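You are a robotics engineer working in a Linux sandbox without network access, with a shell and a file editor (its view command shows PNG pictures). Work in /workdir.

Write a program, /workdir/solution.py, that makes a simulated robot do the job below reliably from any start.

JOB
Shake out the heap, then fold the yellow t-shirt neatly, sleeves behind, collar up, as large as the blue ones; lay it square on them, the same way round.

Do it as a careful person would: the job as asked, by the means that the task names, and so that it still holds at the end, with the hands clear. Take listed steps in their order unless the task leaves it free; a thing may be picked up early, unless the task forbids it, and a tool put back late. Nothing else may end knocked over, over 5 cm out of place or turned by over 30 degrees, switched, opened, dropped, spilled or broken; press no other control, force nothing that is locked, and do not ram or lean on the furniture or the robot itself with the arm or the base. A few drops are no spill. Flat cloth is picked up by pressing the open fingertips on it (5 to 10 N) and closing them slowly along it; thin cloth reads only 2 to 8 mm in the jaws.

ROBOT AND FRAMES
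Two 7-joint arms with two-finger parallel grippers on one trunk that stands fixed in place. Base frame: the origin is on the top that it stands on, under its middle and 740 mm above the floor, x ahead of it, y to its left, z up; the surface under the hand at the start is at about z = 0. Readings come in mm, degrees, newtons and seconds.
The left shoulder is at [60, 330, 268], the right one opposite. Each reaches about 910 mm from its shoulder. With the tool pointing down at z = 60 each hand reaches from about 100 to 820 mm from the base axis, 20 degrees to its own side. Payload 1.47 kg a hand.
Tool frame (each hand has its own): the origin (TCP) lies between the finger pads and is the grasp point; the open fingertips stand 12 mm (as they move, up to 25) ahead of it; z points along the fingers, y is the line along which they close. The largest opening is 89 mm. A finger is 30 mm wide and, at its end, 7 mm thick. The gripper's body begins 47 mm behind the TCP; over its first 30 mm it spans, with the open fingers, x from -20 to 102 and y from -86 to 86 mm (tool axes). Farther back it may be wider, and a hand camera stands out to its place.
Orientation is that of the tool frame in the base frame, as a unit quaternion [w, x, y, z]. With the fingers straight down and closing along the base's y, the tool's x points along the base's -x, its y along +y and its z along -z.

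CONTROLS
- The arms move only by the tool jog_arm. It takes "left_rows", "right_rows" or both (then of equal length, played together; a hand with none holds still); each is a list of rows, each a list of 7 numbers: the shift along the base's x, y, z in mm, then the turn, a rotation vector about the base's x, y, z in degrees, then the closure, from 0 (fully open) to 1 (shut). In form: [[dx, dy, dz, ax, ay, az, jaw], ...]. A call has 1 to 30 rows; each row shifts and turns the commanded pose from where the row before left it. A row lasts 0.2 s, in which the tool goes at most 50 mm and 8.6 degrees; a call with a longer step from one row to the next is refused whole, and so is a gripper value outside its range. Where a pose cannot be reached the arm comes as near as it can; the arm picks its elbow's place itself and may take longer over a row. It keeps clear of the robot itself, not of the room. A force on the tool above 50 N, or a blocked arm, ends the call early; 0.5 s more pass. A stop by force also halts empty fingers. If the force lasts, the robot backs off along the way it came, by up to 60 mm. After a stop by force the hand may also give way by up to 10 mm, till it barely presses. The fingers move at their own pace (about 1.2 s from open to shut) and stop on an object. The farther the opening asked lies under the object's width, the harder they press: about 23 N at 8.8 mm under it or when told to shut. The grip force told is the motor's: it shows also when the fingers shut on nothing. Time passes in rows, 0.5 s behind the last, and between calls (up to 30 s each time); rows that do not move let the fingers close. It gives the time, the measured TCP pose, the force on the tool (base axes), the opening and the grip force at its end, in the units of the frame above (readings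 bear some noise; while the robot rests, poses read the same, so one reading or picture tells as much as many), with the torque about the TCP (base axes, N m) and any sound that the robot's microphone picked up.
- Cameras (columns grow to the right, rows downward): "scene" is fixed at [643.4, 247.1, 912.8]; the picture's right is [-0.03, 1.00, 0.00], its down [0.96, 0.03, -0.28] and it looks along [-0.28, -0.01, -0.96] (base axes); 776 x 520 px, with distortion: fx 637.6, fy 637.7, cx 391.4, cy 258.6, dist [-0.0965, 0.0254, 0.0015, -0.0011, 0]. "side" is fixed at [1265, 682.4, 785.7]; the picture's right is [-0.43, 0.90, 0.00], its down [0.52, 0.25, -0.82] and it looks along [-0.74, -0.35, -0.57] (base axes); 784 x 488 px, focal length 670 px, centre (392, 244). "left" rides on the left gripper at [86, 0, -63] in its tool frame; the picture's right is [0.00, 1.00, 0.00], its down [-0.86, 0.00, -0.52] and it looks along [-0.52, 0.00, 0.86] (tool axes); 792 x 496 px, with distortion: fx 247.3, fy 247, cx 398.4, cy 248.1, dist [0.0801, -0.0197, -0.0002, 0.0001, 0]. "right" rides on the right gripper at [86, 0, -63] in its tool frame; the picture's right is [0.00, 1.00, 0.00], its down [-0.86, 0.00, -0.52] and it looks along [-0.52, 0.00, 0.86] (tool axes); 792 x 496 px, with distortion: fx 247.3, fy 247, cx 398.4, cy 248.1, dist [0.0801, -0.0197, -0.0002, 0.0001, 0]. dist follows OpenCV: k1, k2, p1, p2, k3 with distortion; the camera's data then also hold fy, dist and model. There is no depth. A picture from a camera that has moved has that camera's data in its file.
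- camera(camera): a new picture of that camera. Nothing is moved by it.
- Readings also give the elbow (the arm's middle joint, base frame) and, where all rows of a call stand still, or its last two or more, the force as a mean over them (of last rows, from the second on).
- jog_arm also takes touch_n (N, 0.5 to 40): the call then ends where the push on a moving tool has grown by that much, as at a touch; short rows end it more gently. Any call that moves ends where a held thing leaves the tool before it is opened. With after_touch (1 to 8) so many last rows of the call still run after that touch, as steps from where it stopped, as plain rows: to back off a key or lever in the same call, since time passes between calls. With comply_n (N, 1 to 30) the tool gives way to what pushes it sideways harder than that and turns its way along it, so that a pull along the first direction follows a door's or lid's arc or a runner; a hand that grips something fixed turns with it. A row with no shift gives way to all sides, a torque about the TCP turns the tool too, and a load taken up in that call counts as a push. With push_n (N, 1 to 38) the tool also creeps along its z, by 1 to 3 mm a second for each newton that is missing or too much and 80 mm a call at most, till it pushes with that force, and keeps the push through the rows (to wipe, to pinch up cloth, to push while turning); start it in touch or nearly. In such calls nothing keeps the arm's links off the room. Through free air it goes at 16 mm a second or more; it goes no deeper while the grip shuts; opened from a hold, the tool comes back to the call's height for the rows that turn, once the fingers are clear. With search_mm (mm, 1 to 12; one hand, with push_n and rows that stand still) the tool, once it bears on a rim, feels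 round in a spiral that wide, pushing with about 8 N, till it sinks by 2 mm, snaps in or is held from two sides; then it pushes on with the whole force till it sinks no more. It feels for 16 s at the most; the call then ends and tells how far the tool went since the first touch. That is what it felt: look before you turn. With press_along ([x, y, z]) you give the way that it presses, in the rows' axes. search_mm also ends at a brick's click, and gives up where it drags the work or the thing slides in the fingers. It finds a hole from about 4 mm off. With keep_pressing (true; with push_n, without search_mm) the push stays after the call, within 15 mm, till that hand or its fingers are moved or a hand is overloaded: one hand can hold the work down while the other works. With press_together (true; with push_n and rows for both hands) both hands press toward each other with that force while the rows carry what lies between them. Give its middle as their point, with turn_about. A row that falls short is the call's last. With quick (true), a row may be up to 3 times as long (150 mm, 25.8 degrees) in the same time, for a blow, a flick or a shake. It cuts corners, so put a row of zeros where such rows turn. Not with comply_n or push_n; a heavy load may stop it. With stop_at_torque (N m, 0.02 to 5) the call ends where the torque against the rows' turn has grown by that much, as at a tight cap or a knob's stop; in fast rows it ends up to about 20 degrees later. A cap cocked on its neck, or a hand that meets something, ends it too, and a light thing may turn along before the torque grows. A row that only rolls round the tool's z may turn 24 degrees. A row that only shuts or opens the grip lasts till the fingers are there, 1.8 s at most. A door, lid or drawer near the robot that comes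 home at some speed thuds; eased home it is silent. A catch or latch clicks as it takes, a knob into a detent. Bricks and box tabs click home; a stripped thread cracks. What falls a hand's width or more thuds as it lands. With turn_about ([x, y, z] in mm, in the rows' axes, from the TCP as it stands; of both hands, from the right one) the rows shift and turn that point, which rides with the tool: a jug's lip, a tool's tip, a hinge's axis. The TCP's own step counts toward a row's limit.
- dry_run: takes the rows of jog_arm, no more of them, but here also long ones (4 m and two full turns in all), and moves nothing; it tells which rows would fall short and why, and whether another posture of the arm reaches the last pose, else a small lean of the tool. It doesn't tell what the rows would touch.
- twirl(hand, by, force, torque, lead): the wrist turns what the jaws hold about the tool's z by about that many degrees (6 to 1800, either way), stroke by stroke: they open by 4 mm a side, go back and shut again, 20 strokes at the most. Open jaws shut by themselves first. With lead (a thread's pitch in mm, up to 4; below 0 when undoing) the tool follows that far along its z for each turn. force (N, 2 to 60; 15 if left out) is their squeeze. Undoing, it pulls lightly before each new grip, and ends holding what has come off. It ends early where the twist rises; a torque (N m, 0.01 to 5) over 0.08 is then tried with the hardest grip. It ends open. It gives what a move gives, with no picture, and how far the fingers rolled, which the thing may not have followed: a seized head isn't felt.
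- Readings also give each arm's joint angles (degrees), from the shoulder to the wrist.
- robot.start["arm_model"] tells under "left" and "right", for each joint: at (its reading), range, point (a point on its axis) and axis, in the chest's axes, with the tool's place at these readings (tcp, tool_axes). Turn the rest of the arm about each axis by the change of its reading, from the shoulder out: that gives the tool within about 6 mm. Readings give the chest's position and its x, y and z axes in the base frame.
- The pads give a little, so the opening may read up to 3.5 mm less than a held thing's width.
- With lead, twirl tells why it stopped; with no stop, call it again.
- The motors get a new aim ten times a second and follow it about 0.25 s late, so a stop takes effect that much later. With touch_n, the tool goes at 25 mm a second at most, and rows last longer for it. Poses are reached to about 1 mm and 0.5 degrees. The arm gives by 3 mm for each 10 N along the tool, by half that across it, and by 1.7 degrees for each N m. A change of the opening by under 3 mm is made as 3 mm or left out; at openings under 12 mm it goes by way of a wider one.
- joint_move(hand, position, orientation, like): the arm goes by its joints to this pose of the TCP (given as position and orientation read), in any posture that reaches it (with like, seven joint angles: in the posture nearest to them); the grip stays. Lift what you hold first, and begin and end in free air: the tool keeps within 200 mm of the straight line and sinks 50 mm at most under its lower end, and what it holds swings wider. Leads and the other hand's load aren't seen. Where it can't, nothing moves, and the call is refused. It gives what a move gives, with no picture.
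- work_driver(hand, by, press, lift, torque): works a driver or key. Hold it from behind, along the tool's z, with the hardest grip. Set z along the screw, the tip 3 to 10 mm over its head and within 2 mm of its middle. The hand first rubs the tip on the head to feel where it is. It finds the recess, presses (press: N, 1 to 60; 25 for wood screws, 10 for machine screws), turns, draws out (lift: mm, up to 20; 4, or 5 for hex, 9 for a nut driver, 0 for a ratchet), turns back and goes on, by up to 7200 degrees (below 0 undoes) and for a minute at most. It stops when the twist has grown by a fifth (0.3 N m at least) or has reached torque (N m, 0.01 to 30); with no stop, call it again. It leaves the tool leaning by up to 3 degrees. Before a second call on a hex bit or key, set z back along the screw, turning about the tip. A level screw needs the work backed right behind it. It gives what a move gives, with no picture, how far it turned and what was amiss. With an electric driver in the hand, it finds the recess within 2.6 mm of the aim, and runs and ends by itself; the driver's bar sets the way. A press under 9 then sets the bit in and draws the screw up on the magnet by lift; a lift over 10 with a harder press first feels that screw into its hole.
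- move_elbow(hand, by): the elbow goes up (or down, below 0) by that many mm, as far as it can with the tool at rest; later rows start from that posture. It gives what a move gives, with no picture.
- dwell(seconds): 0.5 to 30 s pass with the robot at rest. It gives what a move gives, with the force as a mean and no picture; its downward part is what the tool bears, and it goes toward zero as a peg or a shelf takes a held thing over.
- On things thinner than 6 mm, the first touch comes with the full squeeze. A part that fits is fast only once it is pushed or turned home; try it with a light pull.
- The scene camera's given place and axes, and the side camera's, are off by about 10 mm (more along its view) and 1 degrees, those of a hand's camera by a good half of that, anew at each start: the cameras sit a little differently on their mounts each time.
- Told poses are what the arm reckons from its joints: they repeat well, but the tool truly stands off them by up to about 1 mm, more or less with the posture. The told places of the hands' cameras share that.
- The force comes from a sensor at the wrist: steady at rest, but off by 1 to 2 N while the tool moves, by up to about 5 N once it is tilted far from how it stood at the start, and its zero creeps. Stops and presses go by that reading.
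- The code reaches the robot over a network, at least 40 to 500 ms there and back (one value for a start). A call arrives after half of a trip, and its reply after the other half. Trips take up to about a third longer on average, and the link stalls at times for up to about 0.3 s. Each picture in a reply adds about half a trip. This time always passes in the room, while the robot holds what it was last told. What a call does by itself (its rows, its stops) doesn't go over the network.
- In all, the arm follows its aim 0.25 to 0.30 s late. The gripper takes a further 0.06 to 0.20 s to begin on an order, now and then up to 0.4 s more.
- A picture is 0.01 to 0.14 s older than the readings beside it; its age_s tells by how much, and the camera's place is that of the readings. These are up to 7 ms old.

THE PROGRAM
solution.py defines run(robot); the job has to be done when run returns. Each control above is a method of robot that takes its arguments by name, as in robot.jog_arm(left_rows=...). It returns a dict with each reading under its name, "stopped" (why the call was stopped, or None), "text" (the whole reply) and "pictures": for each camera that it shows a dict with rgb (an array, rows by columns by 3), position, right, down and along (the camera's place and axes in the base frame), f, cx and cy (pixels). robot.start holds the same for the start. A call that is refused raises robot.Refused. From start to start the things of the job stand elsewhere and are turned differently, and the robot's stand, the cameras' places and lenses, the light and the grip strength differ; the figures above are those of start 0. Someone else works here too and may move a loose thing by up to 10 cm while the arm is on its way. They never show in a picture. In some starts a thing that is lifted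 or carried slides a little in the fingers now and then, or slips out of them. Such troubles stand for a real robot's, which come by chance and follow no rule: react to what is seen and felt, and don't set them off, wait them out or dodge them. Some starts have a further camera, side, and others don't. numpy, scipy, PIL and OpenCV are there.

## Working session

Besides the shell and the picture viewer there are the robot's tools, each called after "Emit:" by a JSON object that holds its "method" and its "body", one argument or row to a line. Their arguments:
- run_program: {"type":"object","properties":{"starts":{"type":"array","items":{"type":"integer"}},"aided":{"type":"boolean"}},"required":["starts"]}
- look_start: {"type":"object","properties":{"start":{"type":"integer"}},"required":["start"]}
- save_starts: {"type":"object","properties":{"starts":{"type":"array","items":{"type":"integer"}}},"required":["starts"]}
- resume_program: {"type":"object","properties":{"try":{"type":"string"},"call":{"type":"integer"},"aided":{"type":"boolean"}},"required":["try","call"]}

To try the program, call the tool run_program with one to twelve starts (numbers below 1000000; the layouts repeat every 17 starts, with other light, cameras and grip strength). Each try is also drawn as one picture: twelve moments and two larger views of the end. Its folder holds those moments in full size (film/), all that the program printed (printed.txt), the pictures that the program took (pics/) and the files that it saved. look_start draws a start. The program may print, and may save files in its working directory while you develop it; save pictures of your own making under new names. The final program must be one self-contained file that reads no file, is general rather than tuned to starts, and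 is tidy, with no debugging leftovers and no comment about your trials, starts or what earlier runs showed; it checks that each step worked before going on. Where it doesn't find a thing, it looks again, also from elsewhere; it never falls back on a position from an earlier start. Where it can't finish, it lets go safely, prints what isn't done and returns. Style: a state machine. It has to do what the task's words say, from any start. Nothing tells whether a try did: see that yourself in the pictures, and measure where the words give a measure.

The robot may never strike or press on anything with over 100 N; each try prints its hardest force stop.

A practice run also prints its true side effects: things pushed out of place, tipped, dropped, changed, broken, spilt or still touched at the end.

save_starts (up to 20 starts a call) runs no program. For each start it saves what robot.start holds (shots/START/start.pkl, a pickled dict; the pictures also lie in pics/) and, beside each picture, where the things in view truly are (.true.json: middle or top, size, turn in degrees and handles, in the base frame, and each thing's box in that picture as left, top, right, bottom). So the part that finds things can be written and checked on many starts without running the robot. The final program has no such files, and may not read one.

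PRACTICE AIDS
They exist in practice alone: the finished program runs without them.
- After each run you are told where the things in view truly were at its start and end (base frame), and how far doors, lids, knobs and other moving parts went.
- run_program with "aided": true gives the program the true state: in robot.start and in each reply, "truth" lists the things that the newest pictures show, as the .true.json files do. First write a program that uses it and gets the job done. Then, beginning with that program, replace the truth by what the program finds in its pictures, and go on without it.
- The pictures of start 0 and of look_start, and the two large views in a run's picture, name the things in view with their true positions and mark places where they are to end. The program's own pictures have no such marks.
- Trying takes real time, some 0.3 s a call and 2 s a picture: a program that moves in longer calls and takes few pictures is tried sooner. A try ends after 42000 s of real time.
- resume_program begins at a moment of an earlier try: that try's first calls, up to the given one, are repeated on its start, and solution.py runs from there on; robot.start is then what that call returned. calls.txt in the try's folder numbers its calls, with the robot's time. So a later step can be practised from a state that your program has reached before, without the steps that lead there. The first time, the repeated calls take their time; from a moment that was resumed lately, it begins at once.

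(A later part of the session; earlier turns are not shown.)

```bash
cd /workdir; ls; wc -l src/*.py; cat solution.py; cat dev/b1.py; cat dev/lab2.py; ls q 2>/dev/null; ls runs 2>/dev/null | tail -20
```

```text
data
dev
pics
q
runs
shots
solution.py
src
start0
   182 src/a_geom.py
   454 src/b_arm.py
   157 src/c_body.py
   340 src/d_sight.py
   412 src/e_moves.py
   526 src/f_plans.py
   216 src/g_eyes.py
   137 src/h_holds.py
   237 src/i_job.py
   155 src/z_weights.py
  2816 total
import sys; sys.path.insert(0,'/workdir/dev')
from b1 import run
"""real batch with extra pictures and a time cap"""
import sys; sys.path.insert(0,'/workdir/dev')
import lib,hooks,traceback
from lib import *
from aid import Logged
CAP=7000
class B1(hooks.Watch):
    def __init__(s,robot):
        super().__init__(robot); s.cam='side' if 'side' in robot.start['pictures'] and not hooks.QUIET else 'scene'
        h=s.handler; let_go=h.let_go; stretch=h.stretch; face=s.eyes.face
        def lg(*a): s.body.look(s.cam); let_go(*a)
        def st(*a): stretch(*a); s.body.look(s.cam)
        def fc(o,frame,e):
            r=face(o,frame,e); print('  FACE',r,'cross %.0f'%s.cross(),'call',getattr(s.robot,'n',0),'frame',frame.origin[:2],round(frame.angle,1)); return r
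        h.let_go=lg; h.stretch=st; s.eyes.face=fc
    def take(s,course,*a):
        if time.time()-s.t0>CAP+(0 if s.folds is None else 2600): raise Unfinished('time cap')
        super().take(course,*a)
        if s.folds is not None: s.body.look(course.hands[0])
    def start_over(s,reason):
        if s.folds is not None and any(s.tries.values()) and time.time()-s.t0>5000: raise Unfinished(str(reason))
        return super().start_over(reason)
def run(robot):
    try: B1(robot if hooks.QUIET else Logged(robot)).run()
    except Exception: traceback.print_exc(file=sys.stdout)
"""resume experiments on the transfer: the next file in /workdir/q is run"""
import sys,os; sys.path.insert(0,'/workdir/dev')
import lib,traceback,hooks,b1
from lib import *
from aid import Logged
class Wrap:
    def __init__(s,robot,n):
        s.r=robot; s.Refused=robot.Refused; s.start={**start(n),**{k:v for k,v in robot.start.items() if k!='pictures'}}
    def __getattr__(s,name): return getattr(s.r,name)
class Lab(b1.B1):
    def __init__(s,robot,n,x,y,a):
        r=Logged(Wrap(robot,n)); r.t=r.start.get('time',0); super().__init__(r); f=f'/workdir/data/pile_{n}.pkl'
        if os.path.exists(f): s.eyes.first_sight=pickle.load(open(f,'rb')); s.room.pile=s.eyes.first_sight[0]
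        else: s.eyes.find_pile(); pickle.dump(s.eyes.first_sight,open(f,'wb'))
        p=s.room.pile; print('  PILE',p.origin,round(p.angle,1),p.size,r.blue)
        s.size=p.size+ROUNDING; s.folder,s.carrier=Folder(s.handler,s.size),Carrier(s.handler,s.size)
        s.packet=Box([x,y,0],a,s.size); s.expected=ring(s.packet.origin,190); s.handlings=12; s.planned_for=p; s.spread=None; s.folds={}
    def plan_ahead(s): pass
    def start_over(s,reason):
        if 'not neat' in str(reason): return super().start_over(reason)
        raise Unfinished(str(reason))
    def go(s,state=State.CHECK_PACKET,most=7):
        for _ in range(most):
            print(state.value,flush=True)
            if state is State.DONE: break
            state=s.step(state)
        s.body.look(s.cam); return state
def run(robot):
    for f in sorted(glob.glob('/workdir/q/*.py')):
        g=f.replace('/q/','/q/done/')
        try: os.rename(f,g)
        except OSError: continue
        print('EXPERIMENT',os.path.basename(f),time.strftime('%H:%M:%S'))
        env=dict(globals()); env['robot']=robot
        try: exec(open(g).read(),env)
        except Exception: traceback.print_exc(file=sys.stdout)
        print('END',time.strftime('%H:%M:%S')); return
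done
023_start3
024_start3
025_start34
025_start35
025_start36
025_start38
025_start43
025_start48
031_start106
031_start109
031_start110
031_start111
031_start113
031_start116
032_start104
032_start105
032_start112
032_start114
032_start118
032_start128
```

```bash
cd /workdir; cat src/i_job.py
```

```text
# ---------------------------------------------------------------- the job

MOST_HANDLINGS, MOST_STEPS = 40, 150
ON_PILE = 16.5          # how far an edge of the folded shirt may end from the pile's
NEAR_ENOUGH = 23.0      # and how far where the arms can do no better
WIDENING = 14.0         # the folded shirt grows so much wider on its way to the pile
ALL_LAYERS = 2.2        # the least that the jaws read on both layers of an edge


class State(Enum):
    FIND_PILE = "finding the pile of blue shirts"
    INSPECT = "seeing how the yellow shirt lies"
    SHAKE_OUT = "shaking the shirt out"
    FOLD_SIDE = "folding a side in"
    CHECK_SIDES = "checking the folded sides"
    FOLD_HALF = "folding the shirt in half"
    CHECK_PACKET = "checking the folded shirt"
    CARRY = "bringing the folded shirt onto the pile"
    DONE = "done"


# Where the job goes on after a trouble; a state that is not named here is tried again.
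AFTER_TROUBLE = {State.SHAKE_OUT: State.INSPECT, State.FOLD_SIDE: State.CHECK_SIDES,
                 State.FOLD_HALF: State.CHECK_SIDES, State.CARRY: State.CHECK_PACKET}


class Job:
    """The state machine. Each state's method gives the next state; each handling is followed by a look."""

    def __init__(self, robot):
        self.body = Body(robot)
        views = [View(picture) for camera, picture in robot.start["pictures"].items() if camera != "side"]
        self.room = find_room(views, np.array([self.body.spheres(hand) for hand in HANDS]))
        self.handler = Handler(self.body, self.room)
        self.eyes, self.shaker = Eyes(self.handler), Shaker(self.handler)
        self.handlings, self.just_missed = 0, False
        self.planned_for = self.folder = self.carrier = self.spots = None
        self.expected = self.outline = self.spread = None                   # where the shirt should be; what was seen
        self.frame = self.folds = self.side = self.tries = None             # folds and tries are kept for each side
        self.packet, self.moves = None, 0

    def run(self):
        state = State.FIND_PILE
        try:
            for _ in range(MOST_STEPS):
                print(state.value)
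                if state is State.DONE:
                    return
                state = self.step(state)
            raise Unfinished("too many steps have failed")
        except Unfinished as reason:
            self.let_go_safely()
            print(f"Not done: the yellow shirt does not lie folded on the pile. Stopped while {state.value}: {reason}.")

    def step(self, state):
        try:
            return getattr(self, state.name.lower())()
        except NoWay as trouble:
            if self.folds is not None and not self.moves:
                self.spots.shun(self.frame)
            return State.INSPECT if state is State.SHAKE_OUT else self.start_over(trouble)
        except (Trouble, self.body.robot.Refused, ValueError, IndexError) as trouble:
            self.report(trouble)
            self.let_go_safely()
            return AFTER_TROUBLE.get(state, state)

    # ---- what the states share

    def report(self, trouble):
        print(f"  {trouble}")

    def let_go_safely(self):
        for _ in range(3):
            with contextlib.suppress(Trouble, self.body.robot.Refused):
                return self.handler.let_go_anywhere()

    def start_over(self, reason):
        self.report(reason)
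        if self.folds is not None and any(self.tries.values()):
            self.spread, self.shaker.hem = Spread(self.outline, 0), None
        self.folds = None
        return State.SHAKE_OUT

    def plan_ahead(self):
        """Work out the spots for folding, anew if the pile has moved."""
        if self.planned_for is None or norm(self.planned_for.corners() - self.room.pile.corners()).max() > 25:
            self.planned_for = self.room.pile
            self.spots = Spots(self.handler, self.folder, self.carrier)

    def see(self, height):
        self.outline = self.eyes.shirt(self.expected, height)
        self.expected = self.outline.points

    def take(self, course, keys, least=ALL_LAYERS):
        """Go to the course's grips, correct so many of its keys by a look from there, and pinch the cloth."""
        if self.handlings >= MOST_HANDLINGS:
            raise Unfinished(f"the shirt has been handled {MOST_HANDLINGS} times")
        self.handler.approach(course)
        shifts = {hand: self.eyes.aim(hand, grip, self.outline) for hand, grip in course.grips.items()}
        course.correct(shifts, keys)
        self.handlings += 1
        self.handler.pinch(course)
        held = self.handler.holding() if self.just_missed else self.handler.holding(least)
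        empty = [grip.middle for hand, grip in course.grips.items() if hand not in held]
        self.just_missed, self.shaker.missed = bool(empty), self.shaker.missed + empty if empty else []
        if empty:
            raise Trouble("the jaws have not caught the cloth")

    def lay_down(self, course, speed, lifted=False):
        """What has been lifted stops swinging before it is set down."""
        stages = np.arange(2, course.count - 2)
        for part in (stages[:-4], stages[-4:]) if lifted else (stages,):
            self.handler.carry(course, part, speed, homeward=lifted and part[0] == 2)
        self.handler.let_go(course)

    # ---- the states

    def find_pile(self):
        self.expected = self.eyes.search(yellowness, 5000, "the yellow shirt")
        self.eyes.find_pile()
        self.folder, self.carrier = Folder(self.handler, self.room.pile.size), Carrier(self.handler, self.room.pile.size)
        return State.INSPECT

    def inspect(self):
        self.folds = None
        self.see(4)
        self.spread = spread = Spread(self.outline, 1 + 0.04 * len(self.shaker.used))
        if spread.open:
            spread.face = self.eyes.face(self.outline, spread.frame, self.shaker.hem[1] if self.shaker.hem else 0)
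        if self.shaker.used and self.room.pile.outside(self.outline.rim).min() < 110:
            self.eyes.follow_pile()
        self.plan_ahead()
        if not (self.shaker.used and spread.flat and spread.face > 0):
            return State.SHAKE_OUT
        self.spots.rehearse(spread.frame)
        self.frame, self.folds, self.tries, self.moves = spread.frame, {}, {1: 0, -1: 0}, 0
        return self.next_fold()

    def shake_out(self):
        choice, laying, course = self.shaker.plan(self.outline, self.spread, self.spots)
        self.take(course, 2 * self.spread.open, 1.0)
        self.shaker.taken(choice, self.spread.area)
        for stages, speeds in (((1.18, 2), (130, 300)), ((3, 4), 420)):
            self.handler.move(course, stages, speeds)
            self.handler.check_course(course, stages[-1])
        self.expected = laying.footprint()
        stages = {6: 300, 7: 300, 8: 300, 9: 300}.items()
        if not choice.straight or not self.spread.open:
            if len(course.hands) == 2:
                self.handler.stretch(course, 5)
            stages = [(5, 240), *[(5.45, 600), (5, 600)] * 2, *stages]
        self.handler.move(course, *zip(*stages))
        self.handler.let_go(course)
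        self.shaker.laid(choice, laying, course.grips)
        return State.INSPECT

    def next_fold(self):
        """Choose the next fold from the outline: a side that sticks out, else the one in half."""
        width = self.folder.width
        for side in [*self.folds, *(side for side in (1, -1) if side not in self.folds)]:
            outs = side_profile(self.outline, self.frame, side)[1]
            line = self.folds.get(side, width - self.folds.get(-side, width / 2))
            edge = min(np.percentile(outs, 45), line + 20)
            if side in self.folds and np.sort(outs[3:-3])[2] < line - 32:
                return self.start_over("a side is folded in too far")
            if (outs < edge + 16).all():
                self.folds[side] = edge
                continue
            if self.tries[side] >= 5:
                return self.start_over("a side does not stay folded")
            self.side, self.folds[side] = side, line
            return State.FOLD_SIDE
        right, left = self.folds[1], self.folds[-1]
        if not -14 < right + left - width < 24 or abs(right - left) > 46:
            return self.start_over("the sides are not folded evenly to the pile's width")
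        return State.FOLD_HALF

    def fold_side(self):
        courses = self.folder.side(self.outline, self.frame, self.side, self.folds[self.side], len(self.folds) == 2)
        course = courses[self.tries[self.side] % len(courses)]
        self.take(course, course.count)
        self.tries[self.side] += 1
        self.expected = self.frame.at(pattern(self.folds))
        self.lay_down(course, 200)
        return State.CHECK_SIDES

    def check_sides(self):
        self.see(6)
        moved = Frame(self.outline.centre - 0.52 * LENGTH * self.frame.up, self.frame.angle)
        points = pattern(self.folds)
        points = points[(points[:, 0] * self.side < 70) & (np.abs(points[:, 0]) < HEM[0] + 5)]
        self.frame = frame = fit_pattern(self.outline, points, [self.frame, moved])
        ends = frame.at([(out, up) for out in (-54, 0, 54) for up in (0, NAPE[1] + abs(out) / 5)])
        if np.abs(self.outline.inside(ends)).max() > 30:
            return State.INSPECT
        return self.next_fold()

    def fold_half(self):
        course, self.packet = self.folder.half(self.outline, self.frame)
        self.take(course, course.count)
        self.expected = ring(self.packet.origin, 190)
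        self.lay_down(course, 240)
        return State.CHECK_PACKET

    def check_packet(self):
        views = self.eyes.follow_pile()
        near = norm(self.packet.origin - self.room.pile.origin) < 130
        self.outline, views = self.eyes.packet(self.packet.origin, views if near else None)
        self.packet, self.expected = packet_box(self.outline, self.packet.angle), self.outline.points
        misfit, size = self.carrier.misfit(self.packet), self.room.pile.size - (0 if self.moves else WIDENING, 0)
        flaws = packet_flaws(self.outline, views[:2], self.packet, size, self.room.ground(self.packet.origin) + PACKET_HEIGHT)
        draped = self.moves and norm(self.packet.origin - self.room.pile.origin) > 28
        if max(flaws.values()) > (2.5 if draped else 1 + 0.01 * self.handlings):
            self.plan_ahead()
            return self.start_over(f"the folded shirt is not neat: {max(flaws, key=flaws.get)}")
        if misfit < ON_PILE + min(self.moves, 5):
            return State.DONE
        return State.CARRY if self.moves < 8 else self.start_over("the folded shirt does not come to lie on the pile")

    def carry(self):
        try:
            move = self.carrier.plan(self.outline, self.packet)
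        except NoWay:
            if self.carrier.misfit(self.packet) < NEAR_ENOUGH:
                return State.DONE
            raise
        self.moves += 1
        self.take(move.course, 3)
        self.lay_down(move.course, 260 if move.lifted else 150, move.lifted)
        self.packet = move.goal
        return State.CHECK_PACKET


def run(robot):
    Job(robot).run()
```

```bash
cd /workdir; cat src/e_moves.py
```

```text
# ---------------------------------------------------------------- moving the hands

TAUT = 3.0                  # the pull at which cloth between the hands is taut
GIVE = 12.0                 # the hands come this much nearer again once the cloth is taut
HANDLING = 12.0             # the cost of having to take the shirt once more
DEPTH = 11.0                # how far inside an edge the middle of the jaws is set
HOVER = 105.0
STEEPEST = 54.0             # the most that the tool may lean in a pinch


class Reach:
    """A coarse table of how hard it is for a hand to be at a place, with its best lean."""
    LEVELS = np.array([5, 140, 280, 420, 560, 700])
    LINE = np.arange(-960, 961, 40.0)

    def __init__(self, planner, hand):
        arm = planner.arms[hand]
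        self.base = arm.base
        cells = np.stack(np.meshgrid(self.LINE, self.LINE, self.LEVELS, indexing="ij"), -1)
        near = (norm(cells[..., :2]) < 960) & (planner.room.on_table(cells + arm.base) > -330)
        away = cells[near]
        costs = np.full(len(away), 40.0)
        for extra, swivel in ((0, 0), (25, 0), (-25, 0), (0, 0.6), (0, -0.6), (0, 1.1), (0, -1.1)):
            hard = (costs > 2) & (norm(away) < (850 if swivel else 1200))
            low, around = away[hard, 2] < 100, bearing(away[hard])
            lean = np.minimum(easy_lean(away[hard]) + extra, np.where(low, STEEPEST, 90))
            q, miss = arm.postures(away[hard] + arm.base, tool_down(around, lean, around), swivel)
            strain = planner.strain(hand, q, miss, planner.columns[other(hand)])
            costs[hard] = np.minimum(costs[hard], strain + (lean / np.where(low, 25, 70)) ** 2 + 2 * swivel ** 2)
        self.costs = np.full(near.shape, 40.0)
        self.costs[near] = np.minimum(costs + (np.maximum(240 - norm(away[:, :2]), 0) / 55) ** 2, 40)

    def cost(self, points):
        x, y, z = np.moveaxis(points - self.base, -1, 0)
        index = [(x - self.LINE[0]) / 40, (y - self.LINE[0]) / 40, np.interp(z, self.LEVELS, range(len(self.LEVELS)))]
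        return ndi.map_coordinates(self.costs, np.reshape(index, (3, -1)), order=1, mode="nearest").reshape(x.shape)

    def path_cost(self, paths):
        """The worst cost along paths (..., stages, 3); the arm cannot sweep through the pole."""
        away = paths - self.base
        beside, beyond = away @ np.cross(UP, -self.base) > 0, away @ unit(-self.base) > norm(self.base) - 40
        swept = (beside[..., 1:] != beside[..., :-1]) & (beyond[..., 1:] | beyond[..., :-1])
        return self.cost(paths).max(-1) + 40 * swept.any(-1)

    def bones(self, points):
        """Roughly where the arm is, from the upper arm to the gripper, with its hand at these points."""
        away, shoulder = points - self.base, self.base + 268 * UP
        lean = np.radians(easy_lean(away))[..., None]
        back = np.cos(lean) * UP - np.sin(lean) * unit(away * [1, 1, 0])
        wrist = points + 272 * back
        span = wrist - shoulder
        rise = np.sqrt(np.maximum(345 ** 2 - norm(span) ** 2 / 4, 0))[..., None]
        elbow = shoulder + 0.46 * span + rise * unit(UP - unit(span) * unit(span)[..., 2:])
        return np.stack([(shoulder + elbow) / 2, elbow, (2 * elbow + wrist) / 3, (elbow + 2 * wrist) / 3, wrist,
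                         points + 170 * back, points + 70 * back], -2)


class Grip:
    """A grasp of an edge with all its layers: one finger stands on the cloth and stays there,
    the other is set down beside the cloth and sweeps the edge against the first.
    At a thick edge the jaws tilt more and press harder, so that the second finger stays down on the table."""

    def __init__(self, edge, outward, depth=DEPTH, play=15.0, thick=False):
        self.outward, self.opening, self.play = unit(at_height(outward, 0)), 2 * depth + 12, play
        self.tilt, self.force = (15, 8) if thick else (6, 5)
        self.middle = edge - depth * self.outward
        self.held = self.middle - 0.4 * self.opening * self.outward

    def yaws(self, base):
        """The tool's yaws that close the jaws across the edge, the easier first. A tool that has to lean
        far must close across its lean instead, so that both fingers touch."""
        radial = bearing(self.held - base)
        turn = wrap(2 * (bearing(self.outward) + 90 - radial)) / 2
        allowed = np.interp(easy_lean(self.middle - base), [3, 15, 35], [90, 45, 12])
        if allowed < 90:
            return [radial + np.clip(turn, -allowed, allowed)]
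        return [radial + turn, radial + turn - np.copysign(180, turn)]

    def keys(self, yaw, base):
        pitch = min(22 + easy_lean(self.middle - base), STEEPEST)
        lean = -self.tilt * (self.outward @ heading(yaw + 90)) * heading(yaw + 90)
        return [Key(self.middle + UP * HOVER, yaw, (12, pitch + 10, self.play + 10), lean),
                Key(self.middle, yaw, (0, pitch, self.play), lean)]


def lean_apart(keys):
    """Where two hands come close, point their fingers toward each other so that the wrists have room."""
    for rank, pair in enumerate(zip(*keys.values()) if len(keys) == 2 else ()):
        for key, partner in (pair, pair[::-1]):
            toward = (partner.position - key.position) * [1, 1, 0]
            lean = np.clip((230 - norm(toward)) / 5, 0, 18) * unit(toward)
            key.lean = key.lean + ((lean @ heading(key.yaw)) * heading(key.yaw) if rank == 1 else lean)
    return keys


Lookout = collections.namedtuple("Lookout", "cost hand posture eye seen")


class Handler:
    """Moves the hands about, looks with them, pinches cloth and lets it go."""

    def __init__(self, body, room):
        self.body, self.room = body, room
        self.planner, self.edges = Planner(body.arms, room), TableEdges(room)
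        self.rng = self.planner.rng
        self.reach = {hand: Reach(self.planner, hand) for hand in HANDS}
        self.bases = {hand: arm.base for hand, arm in body.arms.items()}
        self.tried = []         # the grips that the hands have set out for since the last pinch

    def free(self, points, over_edge=0.0, over_pile=0.0):
        """How far the points lie from the walls and the robot's feet, and from the table's edges and the pile,
        which they may overlap by so much."""
        gaps = [norm(points[..., :2] - post[:2]) - post[2] - 12 for post in self.planner.posts[:3]]
        return np.minimum.reduce(gaps + [self.room.from_walls(points), self.room.on_table(points) + over_edge,
                                         self.room.pile.outside(points) + over_pile])

    def footing(self, points, over_edge=0.0):
        """How far the points lie from where the fingers find nothing level and firm to press on."""
        return np.minimum(self.free(points, over_edge, 500), np.abs(self.room.pile.outside(points) - 3) - 17)

    def pair_cost(self, left, right):
        """How hard it is for the two hands to go along these paths (..., stages, 3) without the arms meeting."""
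        cost = np.array(self.reach["left"].path_cost(left) + self.reach["right"].path_cost(right))
        near = cost < 40
        left, right = self.reach["left"].bones(left[near]), self.reach["right"].bones(right[near])
        cost[near] += (np.maximum(175 - sphere_gaps(left, 0, right, 0).min((1, 2)), 0) / 20) ** 2
        return cost

    # ---- going about with empty hands

    def steps(self, goals):
        """Joint moves that bring the hands to these postures in turn; where they block each other, one steps aside."""
        body, planner = self.body, self.planner

        def orders():
            yield list(goals.items())
            yield list(goals.items())[::-1]
            for hand in HANDS * 3:
                busy = np.linspace(body.posture(other(hand)), goals[other(hand)], 9)
                refuge = self.aside(hand, busy, False)
                if refuge is not None:
                    yield [(hand, refuge), (other(hand), goals[other(hand)]), (hand, goals[hand])]
            for hand, last in zip(HANDS * 4, np.repeat(HANDS * 2, 2)):
                yield [*((arm, planner.tucked(arm)) for arm in (hand, other(hand))),
                       *((arm, goals[arm]) for arm in (other(last), last))]

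        for order in orders():
            stands = {hand: body.posture(hand) for hand in HANDS}
            steps = []
            for hand, goal in order:
                if np.abs(goal - stands[hand]).max() < 0.02:
                    continue
                others = body.arms[other(hand)].spheres(stands[other(hand)][None])[0]
                clear = planner.clearance(hand, goal[None], others)[0] > 4
                route = planner.route(hand, stands[hand], goal, others, HOVER) if clear else None
                if route is None:
                    break
                steps += [(hand, posture) for posture in route]
                stands[hand] = goal
            else:
                return steps
        raise Trouble("there is no free way for the arms")

    def travel(self, goals):
        """Bring empty hands to these postures, planning anew where an arm comes out otherwise than asked."""
        goals = {**{hand: self.body.posture(hand) for hand in HANDS}, **goals}
        for _ in range(4):
            for hand, posture in self.steps(goals):
                self.body.swing(hand, posture)
                arrived = posture is goals[hand] or np.array_equal(posture, goals[hand])
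                if arrived:
                    goals[hand] = self.body.posture(hand)
                if np.abs(self.body.posture(hand) - posture).max() > 0.2:
                    break
            else:
                return
        raise Trouble("the arms do not take the postures asked")

    def resting(self, hand, count):
        """Postures in which an empty hand may wait, its present one first, and their misses."""
        arm, rng = self.body.arms[hand], self.rng
        around = rng.uniform(-150, 150, count)
        places = arm.base + heading(around) * rng.uniform(220, 500, (count, 1)) + UP * rng.uniform(180, 310, (count, 1))
        q, miss = arm.postures(places, tool_down(around + rng.uniform(-60, 60, count)), rng.normal(0, 0.3, count))
        miss += 99 * ~arm.plain(q)
        q[0], miss[0] = self.body.posture(hand), 0
        return q, miss

    def aside(self, hand, postures, carrying=True):
        """A posture for an idle hand, clear of the other arm in these postures and of what hangs from it; or None."""
        arm, now = self.body.arms[hand], self.body.posture(hand)
        q, miss = self.resting(hand, 250)
        busy = self.body.arms[other(hand)].spheres(postures)[:, 4:]
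        cloth = np.array([at_height(p, z) for p in busy[:, -1] for z in np.arange(0, p[2], 130)])
        centres = arm.spheres(q)[:, 4:]
        gap = sphere_gaps(centres, RADII[4:], busy.reshape(-1, 3), np.tile(RADII[4:], len(busy))).min(1)
        brush = sphere_gaps(centres, RADII[4:], cloth, 0).min(1) if carrying else np.inf
        strain = self.planner.strain(hand, q, miss)
        cost = strain + (np.maximum(70 - gap, 0) / 20) ** 2 + (np.maximum(150 - brush, 0) / 50) ** 2 + self.effort(now, q)
        cost[0] -= 1
        best = cost.argmin()
        return q[best] if gap[best] > 20 and strain[best] < 10 else None

    @staticmethod
    def effort(start, goals):
        """How far the postures are from the start; swinging the whole arm round counts most, above all past the pole."""
        past_pole = (goals[..., 0] + 0.7 * goals[..., 2] > 1.85) != (start[0] + 0.7 * start[2] > 1.85)
        return 0.5 * np.abs(goals - start).max(-1) + 0.8 * (goals[..., 0] - start[0]) ** 2 + 4 * past_pole

    def lookout(self, hand, points, weights, others, watcher=None, plumb=False):
        """A posture in which the hand's camera sees the most of the points, from as steeply above as can be.
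        It is not to hide them from a watcher."""
        arm, count = self.body.arms[hand], 260
        middle = np.average(points, 0, weights + 1e-6)
        size = np.clip(norm(points - middle).max(), 170, 330)
        aside = self.rng.normal(size=(count, 3)) * [130, 130, 0] + (arm.base - middle) * self.rng.uniform(0, 0.7, (count, 1)) ** 2
        eyes = middle + aside * self.rng.uniform(1 - plumb, 1, (count, 1)) ** 3
        eyes[:, 2] = size * self.rng.uniform(1.15, 1.9, count).clip(260 / size, 600 / size) + 60 * plumb
        level = tool_down(bearing(eyes - arm.base) + self.rng.uniform(-130, 130, count))
        aim = unit(middle + self.rng.normal(size=(count, 3)) * [40, 40, 0] - eyes)
        pivot = np.cross(level @ unit([-0.33, 0, 0.94]), aim)
        frames = spin(unit(pivot) * np.arcsin(norm(pivot))[:, None]) @ level
        places = eyes - frames @ CAMERA_PLACE
        q, miss = arm.postures(places, frames, self.rng.normal(0, 0.3, count))
        miss += 99 * ~arm.plain(q)
        if watcher:
            # The second arm may as well stay where it is, or step aside, if it cannot see more.
            q[:40], miss[:40] = self.resting(hand, 40)
            places[:40], frames[:40] = arm.pose(q[:40])
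            eyes = places + frames @ CAMERA_PLACE
        centres = arm.spheres(q)
        local = (points - eyes[:, None]) @ frames @ CAMERA_AXES.T
        seen = (np.abs(local[..., 0]) < 1.35 * local[..., 2]) & (np.abs(local[..., 1]) < 0.9 * local[..., 2])
        seen &= unhidden(eyes, points, own_blinds(centres, places, frames))
        seen &= unhidden(eyes, points, np.r_[POLE_SPHERES, with_radii(others, RADII + 12)])
        steep = np.abs(unit(eyes[:, None] - points)[..., 2])
        strain = self.planner.strain(hand, q, miss, others)
        cost = (strain + 100 * (strain > 5) + 0.5 * self.effort(self.body.posture(hand), q) + 30 * (places[:, 2] < 175)
                + 12 * (1 - seen * steep ** 1.5) @ weights + plumb * (norm((eyes - middle)[:, :2]) / 12 + 40 * (~seen).mean(1)))
        if watcher:
            cost += 40 * (~unhidden(np.tile(watcher.eye, (count, 1)), points, with_radii(centres, RADII + 20))).mean(1)
        best = cost.argmin()
        return Lookout(cost[best], hand, q[best], eyes[best], seen[best])

    def vantage(self, points, plumb=False):
        """The better lookout of the two hands."""
        weights = np.full(len(points), 1 / len(points))
        return min(self.lookout(hand, points, weights, self.planner.columns[other(hand)], plumb=plumb) for hand in HANDS)

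    def view(self, camera):
        """A new picture, with the spheres that may hide things in it."""
        view = self.body.look(camera)
        view.blinds = np.concatenate([POLE_SPHERES] + [
            own_blinds(self.body.spheres(hand), *self.body.pose(hand)) if hand == camera
            else with_radii(self.body.spheres(hand), RADII + 14) for hand in HANDS])
        if camera in HANDS:
            self.edges.add(view)
        return view

    def survey(self, points, vantage=None):
        """Views of the points from both hands and from the scene camera, the best first.
        Where one hand's vantage is given, the other hand only keeps out of its way."""
        points = points[self.rng.permutation(len(points))[:90]]
        for _ in range(5):
            first = vantage or self.vantage(points)
            weights = np.zeros(len(points)) if vantage else (6 - 5 * first.seen) / (6 - 5 * first.seen).sum()
            others = self.body.arms[first.hand].spheres(first.posture[None])[0]
            second = self.lookout(other(first.hand), points, weights, others, first)
            if second.cost < 100:
                self.travel({second.hand: second.posture, first.hand: first.posture})
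                return [self.view(camera) for camera in (first.hand, second.hand, "scene")]
        raise Trouble("the hands find no place to look from")

    # ---- pinching and carrying

    def hands_for(self, grips):
        """Ways to give one grip or two to the hands: the easier first, with its cost."""
        places = np.array([[grip.middle] for grip in grips])
        if len(grips) == 1:
            ways = [(self.reach[hand].path_cost(places[0]), {hand: grips[0]}) for hand in HANDS]
        else:
            ways = zip(self.pair_cost(places, places[::-1]), (dict(zip(HANDS, grips)), dict(zip(HANDS, grips[::-1]))))
        return sorted((way for way in ways if way[0] < 38 and self.failures(way[1]) < 3), key=by_cost)

    def failures(self, grips):
        return sum(all(hand in grips and norm(grips[hand].middle - grip.middle) < 30 for hand, grip in tried.items())
                   for tried in self.tried)

    def plan(self, grips, design, licence=0):
        """The best course that begins with these grips, or None. The design gives the keys after the pinch
        from a hand's name and its yaw there. The jaws may swing by a licence more than the keys allow."""
        drafts = []
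        for yaws in itertools.product(*(grip.yaws(self.bases[hand]) for hand, grip in grips.items())):
            keys = {hand: grips[hand].keys(yaw, self.bases[hand]) + design(hand, yaw) for hand, yaw in zip(grips, yaws)}
            drafts.append(Course(self.planner, lean_apart(keys), licence).draft())
        drafts.sort(key=lambda course: course.cost)
        for done, course in enumerate(drafts[:3], 1):
            if course.polish().strain < 3 * done:
                break
        for course in sorted(drafts, key=lambda course: course.cost):
            if course.strain < 10 and course.prove():
                course.grips = grips
                self.planner.known[len(course.play)].append(course.settled)
                return course
        return None

    def approach(self, course):
        """Bring the hands to the course's first key, and an idle one out of the way."""
        self.tried.append(course.grips)
        goals = {hand: postures[0] for hand, postures in course.postures.items()}
        if len(goals) == 1:
            hand, = goals
            goals = {other(hand): self.aside(other(hand), course.postures[hand]), **goals}
            if goals[other(hand)] is None:
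                raise Trouble("there is no place for the idle arm")
        self.travel(goals)
        self.check_course(course, 0)
        if Rows(self.body, course.hands).along(course, range(1, course.count), 1e5).shortfall() > 12:
            raise Trouble("the robot foresees that its arms would fall short")

    def check_course(self, course, key):
        if not course.go_on(key, {hand: self.body.posture(hand) for hand in course.hands}):
            raise Trouble("the arms cannot go on from the postures they took")

    def pinch(self, course):
        """Come down to the course's second key, press lightly and shut the jaws."""
        grips, self.tried = course.grips, []
        down, openings = course.poses(1), {hand: grip.opening for hand, grip in grips.items()}
        near = {hand: (place + (sag(frame, openings[hand]) - sag(frame, 8.0)) * UP, frame)
                for hand, (place, frame) in down.items()}
        above = {hand: (place + 25 * UP, frame) for hand, (place, frame) in near.items()}
        Rows(self.body, grips).to(above, 150, openings, 3).to(near, 125).play()
        inward = {hand: frame[:, 1] * (frame[:, 1] @ (grips[hand].held - grips[hand].middle)) * [1, 1, 0]
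                  for hand, (_, frame) in down.items()}
        force = min(grip.force for grip in grips.values())
        Rows(self.body, grips).rest(3).by(inward, opening=0.0).play(push_n=force, press_along=[0, 0, -1])

    def holding(self, least=1.0):
        """The hands that have at least so much cloth between shut jaws."""
        return [hand for hand in HANDS if self.body.opening[hand] < 1 and self.body.width(hand) > least]

    def move(self, course, stages, speeds):
        """Go through stages of the course with the cloth."""
        held = self.holding()
        Rows(self.body, course.hands).along(course, stages, speeds).play()
        if self.holding() != held:
            raise Slip("the cloth is no longer in the jaws")

    def carry(self, course, stages, speeds, homeward=False):
        """Move folded cloth. If it slips from one hand, the other lays it down all the same:
        at the course's end or, if homeward, where it was taken. Arms that get stuck take it back too."""
        try:
            self.move(course, stages, speeds)
        except Trouble as trouble:
            if self.holding():
                homeward = homeward or not isinstance(trouble, Slip)
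                now = min(np.arange(1, max(stages) + 0.1, 0.25), key=lambda stage: sum(
                    norm(place - self.body.pose(hand)[0]) for hand, (place, _) in course.poses(stage).items()))
                rest = [now, *(range(int(now), 1, -1) if homeward else range(int(now) + 1, course.count - 2))]
                Rows(self.body, course.hands).along(course, rest, 300).play()
                self.let_go(course, *((0.8, 0) if homeward else ()))
            raise

    def stretch(self, course, key):
        """Move the hands apart to a key's span, or till the cloth is taut, and narrow the rest of the course by as much."""
        wanted, rows = course.poses(key), Rows(self.body, HANDS)
        line = wanted["left"][0] - wanted["right"][0]
        ends = {hand: wanted[hand][0] + unit(line) * side * GIVE / 2 for hand, side in zip(HANDS, (1, -1))}
        rows.by({hand: ends[hand] - self.body.pose(hand)[0] for hand in HANDS}, 50).play(touch_n=TAUT)
        short = norm(line) + GIVE - norm(self.body.pose("left")[0] - self.body.pose("right")[0])
        course.widen(-short)
        self.check_course(course, key)

    def let_go(self, course, *stages):
        """Open a little, stroke the pinched cloth flat on the way to the last key but one, and leave by the last."""
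        stroke, leave = (course.poses(stage) for stage in stages or (course.count - 2, course.count - 1))
        gap = max(self.body.width(hand) for hand in course.hands) + 20
        rise = {hand: (sag(frame, gap + 6) - sag(frame, 0) + 0.5) * UP for hand, (_, frame) in stroke.items()}
        (Rows(self.body, course.hands).by(rise, opening=gap, least=2)
         .to({hand: (place + rise[hand], frame) for hand, (place, frame) in stroke.items()}, 120)
         .to(leave, 250, WIDEST).play())

    def let_go_anywhere(self):
        """After a trouble: lower what hangs from the hands, well inside the table's edges, open them and rise clear."""
        body, held = self.body, self.holding()
        if held and min(body.pose(hand)[0][2] for hand in held) > HOVER + 20:
            for share in (0.3, 0.5, 1, 0):
                places = np.array([body.pose(hand)[0] for hand in held])
                shifts = np.concatenate([np.linspace(0, self.room_for(held, 240 * way), 5) for way in heading(np.arange(0, 360, 30))])
                inside = np.minimum(self.free(places.mean(0) + shifts, 0, 80), 190)
                Rows(body, held).by(shifts[(inside - norm(shifts) / 8).argmax()] + UP).play()
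                Rows(body, held).by(self.room_for(held, share * (HOVER - places[:, 2].min()) * UP) + UP).play()
        busy = [hand for hand in HANDS if body.opening[hand] < WIDEST - 5 or body.pose(hand)[0][2] < HOVER - 15]
        if busy:
            Rows(body, busy).by(2 * UP, opening={hand: max(body.opening[hand], 40) for hand in busy}, least=3).play()
            up = {hand: self.room_for([hand], max(HOVER + 20 - body.pose(hand)[0][2], 0) * UP) + UP for hand in busy}
            Rows(body, busy).by(up, 150).by(2 * UP, opening=WIDEST, least=2).play()

    def room_for(self, hands, shift):
        """As much of a shift of these hands as their arms have room for."""
        arms, q, misses = self.body.arms, {hand: self.body.posture(hand)[None] for hand in HANDS}, {}
        poses, strains = {hand: arms[hand].pose(q[hand]) for hand in hands}, []
        for eighths in range(9):
            for hand, (place, frame) in poses.items():
                q[hand], misses[hand] = arms[hand].follow(q[hand], place + eighths / 8 * shift, frame, 3)
            strains.append(max(self.planner.strain(hand, q[hand], misses[hand], arms[other(hand)].spheres(q[other(hand)])[0])[0]
                               for hand in hands))
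            if strains[-1] > max(strains[0] + 2, 12):
                return (eighths - 1) / 8 * shift
        return shift
```

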